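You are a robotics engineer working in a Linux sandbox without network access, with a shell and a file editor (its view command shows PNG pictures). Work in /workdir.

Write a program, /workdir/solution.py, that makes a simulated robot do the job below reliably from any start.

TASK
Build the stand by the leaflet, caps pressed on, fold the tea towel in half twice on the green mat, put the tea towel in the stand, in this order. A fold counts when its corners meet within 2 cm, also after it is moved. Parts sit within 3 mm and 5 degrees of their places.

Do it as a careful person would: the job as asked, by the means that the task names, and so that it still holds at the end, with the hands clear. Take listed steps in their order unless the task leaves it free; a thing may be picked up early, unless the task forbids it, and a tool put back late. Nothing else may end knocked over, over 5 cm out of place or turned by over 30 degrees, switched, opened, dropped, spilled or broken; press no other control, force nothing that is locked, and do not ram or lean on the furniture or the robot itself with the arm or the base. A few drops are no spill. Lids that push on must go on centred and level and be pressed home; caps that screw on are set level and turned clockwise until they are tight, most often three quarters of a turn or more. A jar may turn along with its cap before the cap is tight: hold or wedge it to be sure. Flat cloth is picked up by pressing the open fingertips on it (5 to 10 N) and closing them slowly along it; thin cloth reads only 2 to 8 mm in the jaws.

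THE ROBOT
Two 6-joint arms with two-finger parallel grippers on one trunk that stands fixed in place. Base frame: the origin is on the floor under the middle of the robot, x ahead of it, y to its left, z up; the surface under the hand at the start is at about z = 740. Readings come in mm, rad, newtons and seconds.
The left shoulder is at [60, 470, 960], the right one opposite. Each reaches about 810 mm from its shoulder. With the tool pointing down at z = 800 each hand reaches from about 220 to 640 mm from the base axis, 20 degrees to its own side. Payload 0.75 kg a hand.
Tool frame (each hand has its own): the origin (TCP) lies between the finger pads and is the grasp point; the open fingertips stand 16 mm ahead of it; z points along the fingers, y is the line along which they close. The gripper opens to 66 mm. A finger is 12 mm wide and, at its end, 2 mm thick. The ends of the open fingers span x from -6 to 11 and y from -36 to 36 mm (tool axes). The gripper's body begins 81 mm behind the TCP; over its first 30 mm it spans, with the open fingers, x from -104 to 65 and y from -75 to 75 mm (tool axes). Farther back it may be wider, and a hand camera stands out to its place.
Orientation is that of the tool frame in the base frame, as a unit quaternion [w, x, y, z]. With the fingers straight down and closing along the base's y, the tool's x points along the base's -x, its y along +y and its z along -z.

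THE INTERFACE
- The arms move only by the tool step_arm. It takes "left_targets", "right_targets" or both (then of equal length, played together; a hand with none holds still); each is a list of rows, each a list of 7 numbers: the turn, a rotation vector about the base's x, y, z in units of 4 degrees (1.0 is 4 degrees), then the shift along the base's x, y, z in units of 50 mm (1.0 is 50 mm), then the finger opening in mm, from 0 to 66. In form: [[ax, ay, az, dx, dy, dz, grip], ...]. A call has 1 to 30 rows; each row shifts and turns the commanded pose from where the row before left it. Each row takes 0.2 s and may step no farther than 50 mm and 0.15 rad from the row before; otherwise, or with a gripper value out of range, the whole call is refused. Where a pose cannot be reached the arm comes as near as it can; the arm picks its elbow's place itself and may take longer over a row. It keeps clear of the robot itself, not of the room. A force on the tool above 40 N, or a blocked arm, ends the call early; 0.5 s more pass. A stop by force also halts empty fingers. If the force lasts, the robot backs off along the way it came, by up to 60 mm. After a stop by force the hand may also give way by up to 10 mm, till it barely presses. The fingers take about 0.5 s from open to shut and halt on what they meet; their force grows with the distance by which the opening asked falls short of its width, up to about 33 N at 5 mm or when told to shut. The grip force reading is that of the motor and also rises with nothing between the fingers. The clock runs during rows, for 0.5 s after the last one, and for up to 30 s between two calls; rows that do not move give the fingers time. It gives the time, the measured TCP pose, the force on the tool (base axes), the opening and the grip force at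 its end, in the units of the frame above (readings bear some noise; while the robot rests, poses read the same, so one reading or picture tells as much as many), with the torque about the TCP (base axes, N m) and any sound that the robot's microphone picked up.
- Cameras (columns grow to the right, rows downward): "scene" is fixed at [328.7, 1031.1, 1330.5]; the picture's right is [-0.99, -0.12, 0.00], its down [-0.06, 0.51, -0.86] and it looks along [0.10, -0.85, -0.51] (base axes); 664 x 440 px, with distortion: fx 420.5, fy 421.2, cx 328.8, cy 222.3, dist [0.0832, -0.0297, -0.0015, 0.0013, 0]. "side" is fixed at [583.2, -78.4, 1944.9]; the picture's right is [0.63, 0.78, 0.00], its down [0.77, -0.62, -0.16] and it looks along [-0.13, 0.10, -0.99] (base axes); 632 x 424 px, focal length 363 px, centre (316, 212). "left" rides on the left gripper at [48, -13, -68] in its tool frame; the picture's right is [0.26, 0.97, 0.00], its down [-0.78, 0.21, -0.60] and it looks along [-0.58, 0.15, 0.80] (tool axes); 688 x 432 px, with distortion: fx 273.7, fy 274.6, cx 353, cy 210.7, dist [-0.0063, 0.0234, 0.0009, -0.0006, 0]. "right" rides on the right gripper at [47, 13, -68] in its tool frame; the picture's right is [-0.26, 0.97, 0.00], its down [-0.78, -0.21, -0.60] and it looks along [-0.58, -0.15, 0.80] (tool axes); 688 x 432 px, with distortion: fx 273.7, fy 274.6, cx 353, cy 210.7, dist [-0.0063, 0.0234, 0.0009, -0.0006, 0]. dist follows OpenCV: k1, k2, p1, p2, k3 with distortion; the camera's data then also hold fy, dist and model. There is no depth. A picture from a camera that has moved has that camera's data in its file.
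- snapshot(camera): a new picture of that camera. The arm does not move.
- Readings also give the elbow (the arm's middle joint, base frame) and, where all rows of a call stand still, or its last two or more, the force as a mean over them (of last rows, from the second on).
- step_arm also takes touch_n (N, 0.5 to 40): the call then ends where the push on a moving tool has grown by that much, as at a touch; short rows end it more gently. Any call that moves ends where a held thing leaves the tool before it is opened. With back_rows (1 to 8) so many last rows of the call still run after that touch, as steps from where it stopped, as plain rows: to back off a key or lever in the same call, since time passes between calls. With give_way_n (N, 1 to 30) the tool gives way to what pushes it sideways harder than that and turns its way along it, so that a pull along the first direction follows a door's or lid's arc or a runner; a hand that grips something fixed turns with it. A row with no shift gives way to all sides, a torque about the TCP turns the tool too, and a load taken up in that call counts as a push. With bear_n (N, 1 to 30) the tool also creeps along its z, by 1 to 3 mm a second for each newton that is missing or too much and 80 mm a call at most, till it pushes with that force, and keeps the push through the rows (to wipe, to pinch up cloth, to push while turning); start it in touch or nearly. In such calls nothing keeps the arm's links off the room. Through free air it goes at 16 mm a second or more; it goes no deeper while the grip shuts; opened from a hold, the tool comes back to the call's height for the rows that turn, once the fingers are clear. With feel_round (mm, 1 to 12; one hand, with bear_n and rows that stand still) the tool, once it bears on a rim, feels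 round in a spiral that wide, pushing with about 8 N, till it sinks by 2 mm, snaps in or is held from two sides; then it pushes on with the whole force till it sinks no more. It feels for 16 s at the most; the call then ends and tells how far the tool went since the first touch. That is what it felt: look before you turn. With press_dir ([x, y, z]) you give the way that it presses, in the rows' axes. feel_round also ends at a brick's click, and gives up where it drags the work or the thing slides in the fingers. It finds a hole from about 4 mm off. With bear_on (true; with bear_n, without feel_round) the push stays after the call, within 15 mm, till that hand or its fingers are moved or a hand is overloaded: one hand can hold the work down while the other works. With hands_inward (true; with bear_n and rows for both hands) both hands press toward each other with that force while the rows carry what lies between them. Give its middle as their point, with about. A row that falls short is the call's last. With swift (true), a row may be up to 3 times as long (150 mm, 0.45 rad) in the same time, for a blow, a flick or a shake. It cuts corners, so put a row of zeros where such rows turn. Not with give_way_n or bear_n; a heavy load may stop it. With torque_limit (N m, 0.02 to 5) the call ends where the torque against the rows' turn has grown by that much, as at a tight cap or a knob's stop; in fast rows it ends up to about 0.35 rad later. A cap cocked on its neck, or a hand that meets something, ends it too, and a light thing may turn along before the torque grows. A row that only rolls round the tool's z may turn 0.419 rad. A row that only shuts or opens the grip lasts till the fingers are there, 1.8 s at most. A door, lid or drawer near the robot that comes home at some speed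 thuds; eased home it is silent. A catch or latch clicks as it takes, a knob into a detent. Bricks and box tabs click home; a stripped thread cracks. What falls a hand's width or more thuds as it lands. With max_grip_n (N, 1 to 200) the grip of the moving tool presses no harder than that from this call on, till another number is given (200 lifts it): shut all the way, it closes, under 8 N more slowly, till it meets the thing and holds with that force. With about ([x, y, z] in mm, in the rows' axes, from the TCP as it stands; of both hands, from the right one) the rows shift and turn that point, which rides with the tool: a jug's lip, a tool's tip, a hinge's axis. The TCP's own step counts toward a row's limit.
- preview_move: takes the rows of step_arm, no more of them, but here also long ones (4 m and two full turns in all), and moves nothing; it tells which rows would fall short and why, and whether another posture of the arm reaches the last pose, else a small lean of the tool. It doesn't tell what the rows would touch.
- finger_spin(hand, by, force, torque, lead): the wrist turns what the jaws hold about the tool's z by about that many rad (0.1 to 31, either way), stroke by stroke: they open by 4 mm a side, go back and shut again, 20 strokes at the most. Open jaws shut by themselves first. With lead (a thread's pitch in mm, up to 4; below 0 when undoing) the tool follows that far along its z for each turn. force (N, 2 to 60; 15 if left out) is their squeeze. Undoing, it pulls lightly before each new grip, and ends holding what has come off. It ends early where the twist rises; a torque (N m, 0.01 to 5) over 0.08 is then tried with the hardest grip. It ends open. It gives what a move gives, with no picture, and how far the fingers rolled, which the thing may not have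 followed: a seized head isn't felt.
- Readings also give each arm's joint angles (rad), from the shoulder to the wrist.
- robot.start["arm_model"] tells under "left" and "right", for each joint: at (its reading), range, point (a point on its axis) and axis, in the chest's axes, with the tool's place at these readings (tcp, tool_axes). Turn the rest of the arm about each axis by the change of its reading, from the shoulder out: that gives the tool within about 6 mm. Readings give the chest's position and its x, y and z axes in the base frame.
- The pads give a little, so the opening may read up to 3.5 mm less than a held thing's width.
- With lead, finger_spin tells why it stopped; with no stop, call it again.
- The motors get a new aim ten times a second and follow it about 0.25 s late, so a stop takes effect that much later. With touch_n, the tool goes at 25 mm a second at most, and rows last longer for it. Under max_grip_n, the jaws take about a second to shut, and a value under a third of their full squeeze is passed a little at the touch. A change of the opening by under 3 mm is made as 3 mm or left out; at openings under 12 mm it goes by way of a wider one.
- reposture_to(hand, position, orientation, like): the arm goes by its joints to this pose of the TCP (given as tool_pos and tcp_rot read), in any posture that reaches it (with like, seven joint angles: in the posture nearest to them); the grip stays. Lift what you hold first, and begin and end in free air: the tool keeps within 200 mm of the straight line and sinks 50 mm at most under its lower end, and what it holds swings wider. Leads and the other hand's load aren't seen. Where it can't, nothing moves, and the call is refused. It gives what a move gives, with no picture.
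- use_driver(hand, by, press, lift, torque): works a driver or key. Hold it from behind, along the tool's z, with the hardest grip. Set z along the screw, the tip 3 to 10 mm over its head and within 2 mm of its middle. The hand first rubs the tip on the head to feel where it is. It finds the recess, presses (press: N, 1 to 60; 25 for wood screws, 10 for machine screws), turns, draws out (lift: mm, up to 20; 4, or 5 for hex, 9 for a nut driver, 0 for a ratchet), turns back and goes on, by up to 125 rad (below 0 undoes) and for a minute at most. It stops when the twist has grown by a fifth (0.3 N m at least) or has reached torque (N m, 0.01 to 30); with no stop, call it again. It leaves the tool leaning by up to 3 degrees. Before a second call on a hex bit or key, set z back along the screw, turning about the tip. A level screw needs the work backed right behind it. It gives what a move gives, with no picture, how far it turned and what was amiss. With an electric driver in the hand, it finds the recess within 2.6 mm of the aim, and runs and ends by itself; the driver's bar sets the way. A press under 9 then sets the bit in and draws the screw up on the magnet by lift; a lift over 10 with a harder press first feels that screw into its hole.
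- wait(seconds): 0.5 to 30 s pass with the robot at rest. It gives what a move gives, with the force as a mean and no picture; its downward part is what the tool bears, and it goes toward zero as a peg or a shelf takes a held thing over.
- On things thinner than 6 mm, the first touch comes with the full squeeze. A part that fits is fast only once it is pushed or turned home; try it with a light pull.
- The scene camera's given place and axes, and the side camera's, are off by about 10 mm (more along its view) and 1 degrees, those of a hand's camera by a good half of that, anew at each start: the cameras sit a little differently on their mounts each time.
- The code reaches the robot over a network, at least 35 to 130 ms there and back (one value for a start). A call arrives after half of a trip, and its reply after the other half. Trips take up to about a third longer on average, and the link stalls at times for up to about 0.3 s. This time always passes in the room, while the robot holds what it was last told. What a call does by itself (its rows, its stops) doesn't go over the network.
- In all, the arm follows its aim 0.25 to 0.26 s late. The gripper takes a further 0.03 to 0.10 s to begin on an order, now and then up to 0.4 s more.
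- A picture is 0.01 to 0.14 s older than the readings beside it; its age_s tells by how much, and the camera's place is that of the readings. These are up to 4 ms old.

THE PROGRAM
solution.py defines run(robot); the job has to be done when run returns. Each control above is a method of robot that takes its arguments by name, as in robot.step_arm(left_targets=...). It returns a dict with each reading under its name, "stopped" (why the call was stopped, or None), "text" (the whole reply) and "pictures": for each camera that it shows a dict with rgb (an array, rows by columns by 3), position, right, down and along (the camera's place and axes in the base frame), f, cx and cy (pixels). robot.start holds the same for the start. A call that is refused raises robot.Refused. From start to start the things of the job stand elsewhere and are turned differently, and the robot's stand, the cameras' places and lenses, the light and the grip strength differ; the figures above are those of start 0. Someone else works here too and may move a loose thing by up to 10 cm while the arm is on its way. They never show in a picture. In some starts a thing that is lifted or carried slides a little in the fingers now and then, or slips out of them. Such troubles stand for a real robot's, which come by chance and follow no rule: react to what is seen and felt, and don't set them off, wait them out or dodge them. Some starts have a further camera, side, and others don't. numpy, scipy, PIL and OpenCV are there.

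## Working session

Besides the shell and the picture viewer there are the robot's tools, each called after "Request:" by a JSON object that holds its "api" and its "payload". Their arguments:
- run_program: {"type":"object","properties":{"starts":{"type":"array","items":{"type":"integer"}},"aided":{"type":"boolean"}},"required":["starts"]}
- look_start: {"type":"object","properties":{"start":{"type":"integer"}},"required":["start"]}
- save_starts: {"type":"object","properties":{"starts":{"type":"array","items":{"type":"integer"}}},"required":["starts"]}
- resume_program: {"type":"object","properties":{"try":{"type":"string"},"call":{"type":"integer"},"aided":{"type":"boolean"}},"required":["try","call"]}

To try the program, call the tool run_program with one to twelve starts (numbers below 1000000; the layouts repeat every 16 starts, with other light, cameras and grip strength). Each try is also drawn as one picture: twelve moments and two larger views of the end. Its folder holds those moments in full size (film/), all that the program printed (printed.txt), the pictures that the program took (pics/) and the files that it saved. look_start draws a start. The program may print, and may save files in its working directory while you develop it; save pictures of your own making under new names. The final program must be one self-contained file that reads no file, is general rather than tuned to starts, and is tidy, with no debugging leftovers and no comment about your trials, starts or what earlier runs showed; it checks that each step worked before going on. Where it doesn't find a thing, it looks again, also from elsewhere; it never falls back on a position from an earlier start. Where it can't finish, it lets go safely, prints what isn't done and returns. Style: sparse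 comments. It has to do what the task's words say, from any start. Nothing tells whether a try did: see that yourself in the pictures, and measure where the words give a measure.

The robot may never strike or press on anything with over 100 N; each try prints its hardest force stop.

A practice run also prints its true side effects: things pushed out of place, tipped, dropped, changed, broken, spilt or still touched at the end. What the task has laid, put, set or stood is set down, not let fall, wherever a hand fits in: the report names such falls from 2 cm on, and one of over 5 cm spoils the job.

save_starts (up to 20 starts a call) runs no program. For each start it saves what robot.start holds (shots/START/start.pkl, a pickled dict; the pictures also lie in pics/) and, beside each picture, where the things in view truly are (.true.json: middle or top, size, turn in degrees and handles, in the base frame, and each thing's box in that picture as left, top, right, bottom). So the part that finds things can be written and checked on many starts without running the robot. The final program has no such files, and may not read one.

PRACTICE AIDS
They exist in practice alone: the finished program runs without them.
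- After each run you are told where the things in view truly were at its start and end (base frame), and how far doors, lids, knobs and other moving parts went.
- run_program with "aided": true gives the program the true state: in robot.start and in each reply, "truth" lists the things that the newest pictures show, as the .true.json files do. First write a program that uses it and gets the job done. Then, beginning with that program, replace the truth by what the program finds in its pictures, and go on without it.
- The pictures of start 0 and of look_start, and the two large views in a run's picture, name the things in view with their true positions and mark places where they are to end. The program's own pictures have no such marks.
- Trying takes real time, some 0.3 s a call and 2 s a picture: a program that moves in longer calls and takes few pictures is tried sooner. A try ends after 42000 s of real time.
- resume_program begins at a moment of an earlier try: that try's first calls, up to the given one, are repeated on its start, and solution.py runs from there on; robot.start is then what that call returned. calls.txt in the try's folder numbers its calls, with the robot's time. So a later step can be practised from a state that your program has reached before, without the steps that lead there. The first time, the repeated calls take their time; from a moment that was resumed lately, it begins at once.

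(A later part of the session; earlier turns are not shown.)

```bash
cd /workdir/dev && cat > t167.py <<'E'
from lib import *
ims=[];lab=[]
for r in ('165_start375','164_start363','158_start338','160_start331','165_start372'):
    try: E=[e for e in raw_records(r) if e[0]=='shot' and e[2] in ('open','stowed','find_folded')]
    except Exception as x: print(r,x); continue
    O=[e for e in E if e[2]=='open']; L=[e for e in O if e[3]=='left']
    for e in [L[-1],O[-1]]+[e for e in E if e[2]=='stowed'][-2:]:
        s=shot_of(e); c=towel_of(s)
        if c is None: continue
        uv=s.project(c.mean(0)).ravel().astype(int); h=45 if e[2]=='open' else 28
        im=cv2.copyMakeBorder(s.rgb,100,100,100,100,0)[uv[1]+100-h:uv[1]+100+h,uv[0]+100-h:uv[0]+100+h]
        ims.append(cv2.resize(im,(300,300),interpolation=cv2.INTER_CUBIC)); lab.append(f'{r[-3:]} {e[1]} {e[2]} {int(np.ptp(c[:,2]))}')
grid(ims,cols=4,labels=lab)
E
python3 t167.py
```

```text
(no output)
```

View /workdir/view/a.png

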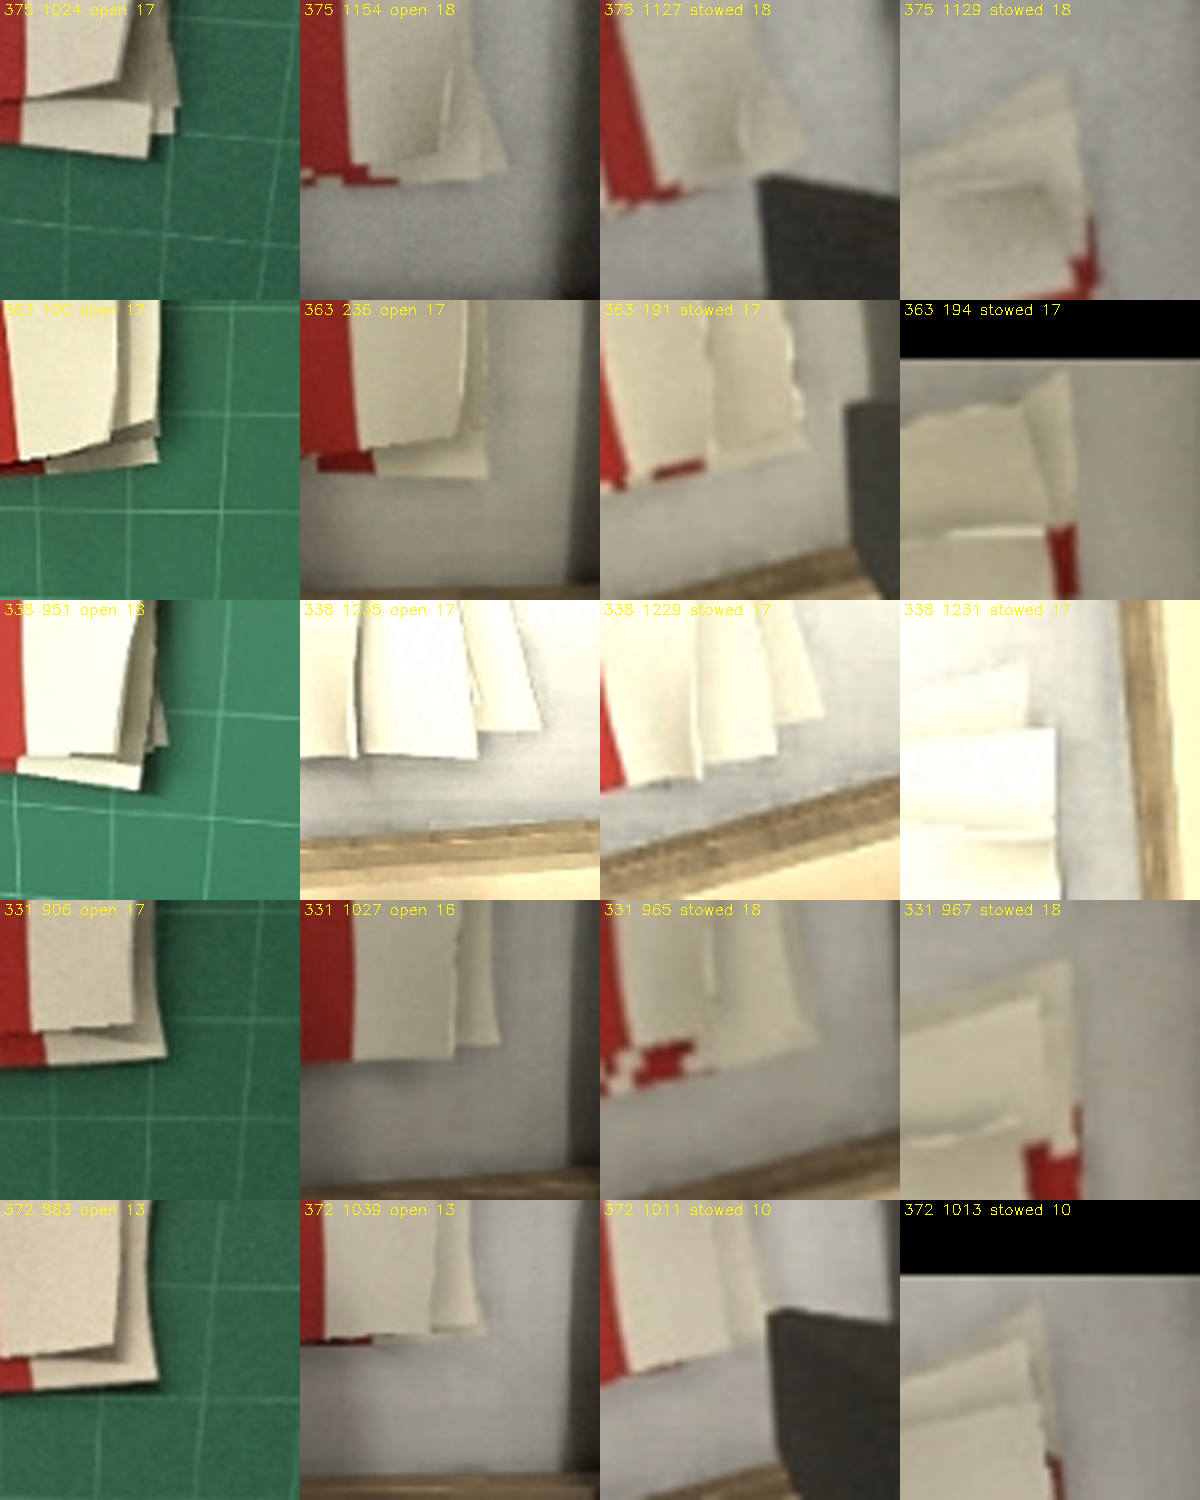

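```bash
cd /workdir; cat dev/e68.py; cat dev/t163.py | head -30; sed -n '/^    def scoop/,/^    def fold_across/p' src/h_towel.py | tail -18
```

```text
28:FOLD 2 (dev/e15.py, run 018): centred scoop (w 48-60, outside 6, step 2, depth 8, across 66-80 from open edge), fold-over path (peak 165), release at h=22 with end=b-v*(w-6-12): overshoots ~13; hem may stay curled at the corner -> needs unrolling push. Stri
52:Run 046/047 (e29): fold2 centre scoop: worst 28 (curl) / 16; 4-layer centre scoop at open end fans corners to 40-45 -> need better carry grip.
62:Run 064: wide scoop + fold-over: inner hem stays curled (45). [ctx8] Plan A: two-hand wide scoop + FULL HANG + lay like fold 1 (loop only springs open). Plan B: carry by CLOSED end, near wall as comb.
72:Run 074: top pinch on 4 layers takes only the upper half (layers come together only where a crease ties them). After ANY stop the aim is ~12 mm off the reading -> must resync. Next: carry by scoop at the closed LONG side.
73:Run 075: closed-long-side scoop (w64, layer .7, 14 N) takes 4 layers 3/3, but in the hang the lower half's open end curls under (50). Ideas: closed END grip + comb over the price board toward robot; or corners in hand.
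class Trial(Job):
    def jog2(self, arm, corner, at, first, last, layers, force=8):
        stop, heading = apply(corner, [-JOG_INSET, at, -1 + (4 - layers) * 0.75]), bearing(corner[:, 0])
        widths = np.linspace(first, last, 9)
        poses = best_pitched(arm, lambda pitch: [frame(stop, spin(-corner[:3, 0] * layers * LAYER / (width + 2)))
                                                 @ tip_pose(-width / 2 * corner[:3, 1], heading, pitch) for width in widths])
        self.travel(arm, raised(poses[0], 60), raised(poses[0], 20), opening=widths[0])
        self.settle(arm, within=1.5)
        self.move(arm, poses[0], speed=30)
        self.move_together({arm: poses[:1] * 3}, speed=0, push={arm: -force * UP})
        say('PIN', at, first, last, layers, apply(inverse(corner), tips(arm)) + [0, first / 2, 0]); self.shoot(arm, 'pin'); peek(self, 'pinned')
        self.drag(arm, poses[1:] + poses[-1:], force, 0, grips={arm: widths[-1]})
        say('JOG', tips(arm) - apply(poses[-1], TIP * UP), float(deg(np.arcsin(-poses[0][2, 0]))), arm.opening); self.shoot(arm, 'jog'); peek(self, 'rubbed')
        arm.goal = arm.pose
        self.move_together({arm: [raised(arm.pose, 15), raised(arm.pose, 60)]}, speed=40, grips={arm: max(30, last)})

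    def trial(self, depth, layers):
        arm = self.left
        corner, short, ledge = self.measure_layers(arm, self.folded @ frame([*FOLDED, 0]))
        if ledge > 10.5:
            self.jog(arm, corner @ frame([0, -short - 2 * JOG_INSET, 0], rz(-np.pi / 2)), ledge + 7, 4)
            corner, short, ledge = self.measure_layers(arm, corner)
        for allowed in (5, 5, 7, 9, 12):
            if short < allowed:
                break
            if short > 12:
                at = min(11 - short, -5)
                self.jog2(arm, corner, at, at + short + depth, depth - 3, layers)
            else:
                self.jog(arm, corner, short + 6, 4)
            corner, short, ledge = self.measure_layers(arm, corner)
        peek(self, 'jogged')

def run(robot):
    try:
        job = Trial(robot)
        steps = job.steps()
        depth = (13, 27)[start_number() // 16 % 2]
        job.work(steps[:2] + steps[-6:-3])
        job.trial(depth, 1.3)
        say('END', job.calls, job.clock)
    except Exception:
        say(traceback.format_exc())
import sys
args=sys.argv[2:]; sys.argv=sys.argv[:2]; exec(open('t161.py').read())
for k in range(0,len(args),2):
    S=[shot(P[snaps.index(int(c))]) for c in args[k:k+2]]; f=find_caps(S[:1],(230,-120),(400,120),TABLE+10); print(f); p,o=cap_pose(S,f[0]); print(p[:3,3],p[:3,2],o)
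        say('PRESSED', tips(arm) - apply(arm.goal, TIP * UP), 'tilt', float(deg(arm.pose[2, 1]) * np.sign(arm.pose[:3, 1] @ inward)))  #dev
        self.move_together({arm: poses[1:]}, speed=0, grips={arm: widths[-1]}, push=push)
        for height in (6, 9, 11):
            # The ridge's top can wedge at the upper end of the pads.
            self.move_together({arm: [tip_pose(pin - 9 * inward + height * UP, heading, pitch)] * 4}, speed=0, grips={arm: 18})
            closing = [shifted(arm.goal, step * inward) for step in np.linspace(1.5, 9, 6)]
            self.move_together({arm: closing}, speed=0, grips={arm: 0})
            width = self.jaws(arm, 0, 2)
            say('SCOOP', float(height), np.r_[arm.opening, arm.force, tips(arm) - apply(arm.goal, TIP * UP)]); peek(self, 'scooped')  #dev
            if width < 6:
                break
        self.move(arm, raised(arm.goal, 10), speed=60)
        if 2.2 < arm.opening < 8:
            return True
        self.move_together({arm: [raised(pose, 8) for pose in poses[::-1]]}, speed=0, grips={arm: SCOOP})
        return False

    def fold_across(self):
```

```bash
cd /workdir && cat dev/e66.py; grep -a CHECKPOINT runs/165_start369/log.txt | tail -2; sed -n '/def checkpoint/,/^def /p' dev/devtools.py; cat > /tmp/p.py <<'E'
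exec(open('dev/ed.py').read())
sub('src/g_build.py',
("""            self.send({arm: [arm.aim] * 3}, bear_n=8, feel_round=4, press_dir=[0, 0, -1])
""","""            self.send({arm: [arm.aim] * 7}, bear_n=4, press_dir=[0, 0, -1])
            say('   borne', (arm.pose - aim)[:3, 3], arm.force)  #dev
            # With the cap already on the dowel, feeling round would drag the stand.
            if (arm.pose - aim)[2, 3] > -5:
                self.send({arm: [arm.aim] * 3}, bear_n=8, feel_round=4, press_dir=[0, 0, -1])
"""),
("""        shots = self.survey(self.right, RIGHT_VIEWS)
        pose, reds""","""        shots = self.survey(self.right, RIGHT_VIEWS[0 if self.built else 1:])
        pose, reds"""),
("RIGHT_VIEWS = ((330, -430, 5), (500, -380, 5))","RIGHT_VIEWS = ((250, -430, 8), (330, -430, 5), (500, -380, 5))"),
("self.shove(arm, apply(pose, [0, 3, 20]),","self.shove(arm, apply(pose, [0, 3, 30]),"))
sub('src/f_hand.py',
("""        self.move(arm, pose, speed=30)
        self.move_together({arm: [pose] * 3}, speed=0, push={arm: -6 * UP})
        self.move_together({arm: [shifted(pose, by)]}""","""        self.move(arm, pose, speed=30)
        pose = raised(pose, max((arm.pose - pose)[2, 3] - 1, 0))
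        self.move_together({arm: [pose] * 3}, speed=0, push={arm: -6 * UP})
        self.move_together({arm: [shifted(pose, by)]}"""))
E
python3 /tmp/p.py; grep -n "shove\|RIGHT_VIEWS" src/*.py | cut -c1-140
cat > dev/t168.py <<'E'
from lib import *
r='165_start369'
E={e[1]:e for e in raw_records(r) if e[0]=='shot' and e[1] in (697,724,726,624,626)}
blocks=[np.sort(apply(spot, block), axis=0) for bar, spot in LEAFLET for block in bar.shape.blocks]
import time
for ks in ((724,726),(697,724,726)):
    t=time.time(); p,reds=find_stand([shot_of(E[k]) for k in ks],frame([442,-70,CLOTH]),blocks,*RIGHT_SIDE); print(xyy(p),reds,time.time()-t)
E
cd dev && python3 t168.py; grep -a -B1 -A6 "shot 620" ../runs/165_start369/log.txt | cut -c1-150;  grep -a "STAND\|STUB" ../runs/165_start369/log.txt | tail -18 | head -12 | cut -c1-150
```

```text
FROM = (144, 'smoothing the hem')
def run(robot):
    try:
        run, tag = FROM
        call = [int(l.split(' t ')[0].split()[-1]) for l in open(f'/workdir/runs/{run:03d}_start{start_number()}/log.txt') if l.startswith('CHECKPOINT ' + tag)][0]
        job = restored(Job, robot, run, call)
        for arm in job.arms: job.aim_at(arm, arm.aim)
        steps = job.steps()
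        job.work(steps[[name for name, _ in steps].index(tag) + 1:] + [('final', lambda: (peek(job, 'final'), None)[1])])
    except Exception:
        say(traceback.format_exc())
CHECKPOINT part 8 of the stand 549 t 964.6
CHECKPOINT part 9 of the stand 575 t 1014.2
def checkpoint(job, tag):
    state = {k: v for k, v in vars(job).items() if k not in ('robot', 'reply', 'left', 'right', 'arms', 'built', 'slats', 'truth')}
    state.update(built=len(job.built), left=vars(job.left), right=vars(job.right))
    pickle.dump(state, open(f'state_{job.calls}.pkl', 'wb')); say('CHECKPOINT', tag, job.calls, 't', job.clock)

def restored(cls, robot, run, call):
src/f_hand.py:91:    def shove(self, arm, point, by):
src/g_build.py:15:RIGHT_VIEWS = ((250, -430, 8), (330, -430, 5), (500, -380, 5))
src/g_build.py:116:        shots = self.survey(self.right, RIGHT_VIEWS[0 if self.built else 1:])
src/g_build.py:271:            self.shove(arm, apply(pose, [0, 3, 30]), (foot - top) * 35 * pose[:3, 2])
[ 402.96 -470.78  750.48    2.84] 0.0 1.337505578994751
[ 379.14 -471.97  750.13    2.83] 1.0 1.5306634902954102
   shot 618 right over_dowel t 1097.1 [ 295.83 -564.44  856.95]
   shot 620 right measure_stand t 1099.7 [ 279.86 -393.14  944.06]
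   shot 622 right measure_stand t 1103.6 [ 504.62 -537.3   942.18]
STAND [ 400.61 -453.7   750.28] 2.26 0.32380182 moved [-3.62 -1.22 -0.03] [ 0.01 -0.01  0.92]
   shot 624 right survey t 1107.5 [ 340.2  -431.15 1044.58]
   shot 626 right survey t 1109.7 [ 508.34 -380.26 1043.01]
   shot 628 right measure_stand t 1113.7 [ 272.86 -399.69  944.3 ]
   shot 630 right measure_stand t 1117.6 [ 495.94 -545.64  940.7 ]
STAND [ 406.63 -451.66  750.31] 0.93 0.8069767 moved [-0.52 -0.22 -0.38] [0.   0.04 0.24]
STAND [ 405.97 -451.89  750.27] 0.7 0.7725111 moved [-0.91 -0.17 -0.06] [ 0.01  0.04 -0.23]
STAND [ 404.22 -451.94  750.56] 1.06 0.8377162 moved [-1.98 -0.03  0.28] [ 0.01 -0.03  0.36]
STAND [ 404.37 -451.95  750.64] 1.1 0.8458173 moved [ 0.15 -0.01  0.08] [0.   0.01 0.04]
STAND [ 403.9  -452.73  750.73] 1.44 0.85651046 moved [-0.49 -0.77  0.09] [0.01 0.   0.34]
STAND [ 404.19 -452.4   750.29] 1.34 0.89259607 moved [ 0.3   0.32 -0.44] [-0.    0.01 -0.11]
STUB [-0.5  0.1  0. ] 0.95 in hand [-0.36  0.11  1.29] 0.97
STAND [ 400.61 -453.7   750.28] 2.26 0.32380182 moved [-3.62 -1.22 -0.03] [ 0.01 -0.01  0.92]
STAND [ 395.87 -460.16  750.32] 1.13 0.95577854 moved [ 0.04 -0.15 -0.1 ] [-0.01  0.01 -0.02]
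STUB [-0.6  0.6  0. ] 0.95 in hand [-0.4   0.07  1.29] 0.97
STUB [-7.  -6.2  0. ] 0.83 in hand [-0.4   0.07  1.3 ] 0.97
STAND [ 398.64 -464.5   750.43] 0.47 0.16391528 moved [ 2.68 -4.39  0.11] [ 0.01 -0.   -0.66]
```

```bash
cd /workdir && cat > dev/e72.py <<'E'
OFFSETS = [(0, 0), (7, 0), (0, 2.5)]
class Trial(Job):
    def over_dowel(self, seat, held):
        top, aim = super().over_dowel(seat, held)
        off = OFFSETS.pop(0) if OFFSETS else (0, 0); say('OFFSET', off)
        return top, shifted(aim, [*off, 0])
def run(robot):
    try:
        job = restored(Trial, robot, 165, 575)
        for arm in job.arms: job.aim_at(arm, arm.aim)
        job.work(job.steps()[12:14])
    except Exception:
        say(traceback.format_exc())
E
python3 dev/build.py dev/devtools.py dev/e72.py
```

```text
(no output)
```

Request:
{"api": "resume_program", "payload": {"try": "165_start369", "call": 575, "aided": true}}

```text
start 369: the program ran to its end; ended at 1216 s after 121 calls; force stops 0; side effects: none; picture: runs/166_start369/film.png
truly, at the start (base frame, mm): stand middle [416.0, -447.0, 779.0], turned -88.0 degrees; long slat middle [296.0, 313.0, 755.0], turned -88.0 degrees; long slat middle [339.0, 314.0, 755.0], turned -88.0 degrees; long slat middle [381.0, 316.0, 755.0], turned -88.0 degrees; long slat middle [424.0, 317.0, 755.0], turned -88.0 degrees; short slat middle [466.0, 358.0, 755.0], turned -88.0 degrees; short slat middle [746.0, 321.0, 745.0], turned 77.0 degrees; short slat middle [554.0, 219.0, 755.0], turned -89.0 degrees; short slat middle [638.0, 433.0, 745.0], turned -80.0 degrees; price board middle [416.0, -447.0, 778.0], turned -88.0 degrees; dowel cap middle [470.0, 206.0, 759.0], turned -132.0 degrees; dowel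 cap middle [596.0, 245.0, 759.0], turned -10.0 degrees; tea towel middle [420.0, -58.0, 741.0], its own corners [[224.0, 101.0, 741.0], [339.0, -283.0, 741.0], [607.0, -213.0, 741.0], [492.0, 171.0, 740.0]], 100% lying open; green mat top [435.0, -70.0, 740.0], turned -90.0 degrees; stand top [416.0, -447.0, 752.0], turned -88.0 degrees; slat board middle [446.0, 317.0, 745.0], turned -88.0 degrees
truly, at the end (base frame, mm): stand middle [413.0, -452.0, 779.0], turned -87.0 degrees; long slat middle [419.0, -552.0, 757.0], turned -177.0 degrees; long slat middle [409.0, -352.0, 757.0], turned -177.0 degrees; long slat middle [419.0, -552.0, 779.0], turned -177.0 degrees; long slat middle [408.0, -352.0, 779.0], turned -177.0 degrees; short slat middle [543.0, -446.0, 768.0], turned -87.0 degrees; short slat middle [283.0, -458.0, 790.0], turned 92.0 degrees; short slat middle [283.0, -459.0, 768.0], turned -87.0 degrees; short slat middle [543.0, -446.0, 790.0], turned -87.0 degrees; price board middle [543.0, -445.0, 822.0], turned -87.0 degrees; dowel cap middle [288.0, -558.0, 806.0], turned 124.0 degrees; dowel cap middle [278.0, -359.0, 806.0], turned -73.0 degrees; tea towel middle [455.0, -63.0, 741.0], its own corners [[299.0, 130.0, 741.0], [331.0, -267.0, 741.0], [603.0, -245.0, 741.0], [573.0, 140.0, 741.0]], 100% lying open; green mat top [435.0, -70.0, 740.0], turned -90.0 degrees; stand top [413.0, -452.0, 752.0], turned -87.0 degrees; slat board middle [444.0, 315.0, 744.0], turned -89.0 degrees
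```

```bash
cd /workdir && grep -aE "OFFSET|touch|borne|CAPSUNK|STUB|TROUBLE|CAPPED|PROUD|SOUND|Error" runs/166_start369/log.txt | cut -c1-200
```

```text
STUB [-0.6  0.2  0. ] 0.93 in hand [0.49 0.21 1.36] 0.98
OFFSET (0, 0)
   touch [-0.23 -0.22  1.31] [ 0.1 -0.3  5.8]
   borne [ 0.16 -0.35  1.19] [ 1.  -0.3  6.7]
   SOUND 612 heard: snap
CAPSUNK 5.9 [ 1.72 -0.61 -9.91] 22.3 seen [ 2.3  -1.11 -1.86] 0.96 [([285.0, -554.0, 806.0], 1)]
CAPPED [-0.98  0.16  1.05] 0.95
STUB [-0.3  0.2  0. ] 0.94 in hand [0.81 0.14 0.05] 0.98
OFFSET (7, 0)
   touch [-0.67 -0.27  1.63] [-0.1  0.4  3.1]
   borne [-0.67 -0.36  1.65] [ 1.6 -0.1  5.5]
CAPSUNK 16.5 [-3.22 -2.18 -5.09] 22.5 seen [ 1.19 -4.52  6.59] 0.98 [([280.0, -357.0, 811.0], 14)]
CAPPED [0.33 0.1  1.8 ] 0.97
   SOUND 688 heard: snap
PROUD 1.68
```

```bash
cd /workdir && cat > /tmp/p.py <<'E'
exec(open('dev/ed.py').read())
sub('src/g_build.py',
("[arm.aim] * 7}, bear_n=4,","[arm.aim] * 10}, bear_n=8,"),
("if (arm.pose - aim)[2, 3] > -5:","if (arm.pose - aim)[2, 3] > -4.5:"),
("sunk = (arm.pose - aim)[2, 3] < -5 and norm(cap[:2, 3] - top[:2]) < 6 and covers > 0.75",
 "sunk = (arm.pose - aim)[2, 3] < -4 and (np.abs(cap[:3, 3] - top) < [6, 6, 4.5]).all() and covers > 0.75"))
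sub('dev/e72.py',("[(0, 0), (7, 0), (0, 2.5)]","[(0.7, -0.3), (0, 8), (0, 0)]"))
E
python3 /tmp/p.py; python3 dev/build.py dev/devtools.py dev/e72.py
```

```text
(no output)
```

Request:
{"api": "resume_program", "payload": {"try": "165_start369", "call": 575, "aided": true}}

```text
start 369: the program ran to its end; ended at 1260 s after 140 calls; force stops 0; side effects: none; picture: runs/167_start369/film.png
truly, at the start (base frame, mm): stand middle [416.0, -447.0, 779.0], turned -88.0 degrees; long slat middle [296.0, 313.0, 755.0], turned -88.0 degrees; long slat middle [339.0, 314.0, 755.0], turned -88.0 degrees; long slat middle [381.0, 316.0, 755.0], turned -88.0 degrees; long slat middle [424.0, 317.0, 755.0], turned -88.0 degrees; short slat middle [466.0, 358.0, 755.0], turned -88.0 degrees; short slat middle [746.0, 321.0, 745.0], turned 77.0 degrees; short slat middle [554.0, 219.0, 755.0], turned -89.0 degrees; short slat middle [638.0, 433.0, 745.0], turned -80.0 degrees; price board middle [416.0, -447.0, 778.0], turned -88.0 degrees; dowel cap middle [470.0, 206.0, 759.0], turned -132.0 degrees; dowel cap middle [596.0, 245.0, 759.0], turned -10.0 degrees; tea towel middle [420.0, -58.0, 741.0], its own corners [[224.0, 101.0, 741.0], [339.0, -283.0, 741.0], [607.0, -213.0, 741.0], [492.0, 171.0, 740.0]], 100% lying open; green mat top [435.0, -70.0, 740.0], turned -90.0 degrees; stand top [416.0, -447.0, 752.0], turned -88.0 degrees; slat board middle [446.0, 317.0, 745.0], turned -88.0 degrees
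truly, at the end (base frame, mm): stand middle [411.0, -449.0, 779.0], turned -89.0 degrees; long slat middle [414.0, -549.0, 757.0], turned -179.0 degrees; long slat middle [409.0, -350.0, 757.0], turned -179.0 degrees; long slat middle [414.0, -550.0, 779.0], turned -179.0 degrees; long slat middle [408.0, -350.0, 779.0], turned -179.0 degrees; short slat middle [541.0, -447.0, 768.0], turned -89.0 degrees; short slat middle [281.0, -452.0, 790.0], turned 91.0 degrees; short slat middle [281.0, -453.0, 768.0], turned -89.0 degrees; short slat middle [540.0, -447.0, 790.0], turned -89.0 degrees; price board middle [540.0, -447.0, 822.0], turned -89.0 degrees; dowel cap middle [283.0, -552.0, 806.0], turned 123.0 degrees; dowel cap middle [279.0, -353.0, 806.0], turned -74.0 degrees; tea towel middle [455.0, -63.0, 741.0], its own corners [[299.0, 130.0, 741.0], [331.0, -267.0, 741.0], [603.0, -245.0, 741.0], [573.0, 140.0, 741.0]], 100% lying open; green mat top [435.0, -70.0, 740.0], turned -90.0 degrees; stand top [411.0, -449.0, 752.0], turned -89.0 degrees; slat board middle [444.0, 315.0, 744.0], turned -89.0 degrees
```

```bash
cd /workdir && grep -aE "OFFSET|touch|borne|CAPSUNK|STUB|TROUBLE|CAPPED|PROUD|SOUND|Error" runs/167_start369/log.txt | cut -c1-200
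```

```text
STUB [-0.5  0.   0. ] 0.96 in hand [0.24 0.23 1.34] 0.98
OFFSET (0.7, -0.3)
   touch [-0.04  0.1   0.34] [ 1.  -0.7  1.2]
   borne [ 0.64 -0.24 -8.39] [ 1.8 -0.5  5.8]
CAPSUNK 2.6 [ 0.64 -0.24 -8.39] 22.3 seen [ 1.93 -0.84 -0.4 ] 0.96 [([285.0, -554.0, 808.0], 0)]
CAPPED [ 1.43 -0.44  1.2 ] 0.95
   SOUND 637 heard: snap
PROUD 2.01
STUB [-0.2  0.   0. ] 0.95 in hand [ 1.17 -0.06  0.08] 0.98
OFFSET (0, 8)
   touch [-0.24 -0.02  1.97] [0.2 0.5 2.2]
   borne [0.69 0.84 1.64] [0.9 0.7 8.2]
CAPSUNK 20.2 [ 2.99 -5.23 -5.35] 22.5 seen [0.66 0.36 6.29] 0.98 [([279.0, -353.0, 811.0], 12)]
STUB [-1.9 -1.4  0. ] 0.95 in hand [-1.8   0.12  2.54] 0.98
OFFSET (0, 0)
   touch [0.86 0.65 1.42] [1.5 1.9 1.6]
   borne [ 0.35  0.24 -4.31] [-0.2 -0.1  9.7]
CAPSUNK 19.3 [ 1.34  1.08 -8.28] 22.5 seen [ 2.96  2.54 -0.22] 0.98 [([279.0, -353.0, 806.0], 2)]
   SOUND 700 heard: snap
CAPPED [ 1.43  0.9  -0.6 ] 0.96
```

```bash
cd /workdir && python3 dev/build.py final && python3 dev/unused.py; wc -l solution.py; grep -cE "#dev|say\(|peek\(|truth|pickle|open\(" solution.py; python3 -c "import ast;ast.parse(open('solution.py').read())"; ls runs | sed 's/.*_start//' | sort -nu | awk '$1>=378' | tr '\n' ' '; rm -rf dev/src_168; cp -r src dev/src_168
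```

```text
attrs never read set()
self attrs never set {'level'}
unknown set()
default never overridden hidden margin
2520 lines; >130: 0 >140: 0
2519 solution.py
0
400 401 402 403 404 405 406 407 408 409 412 414 
```

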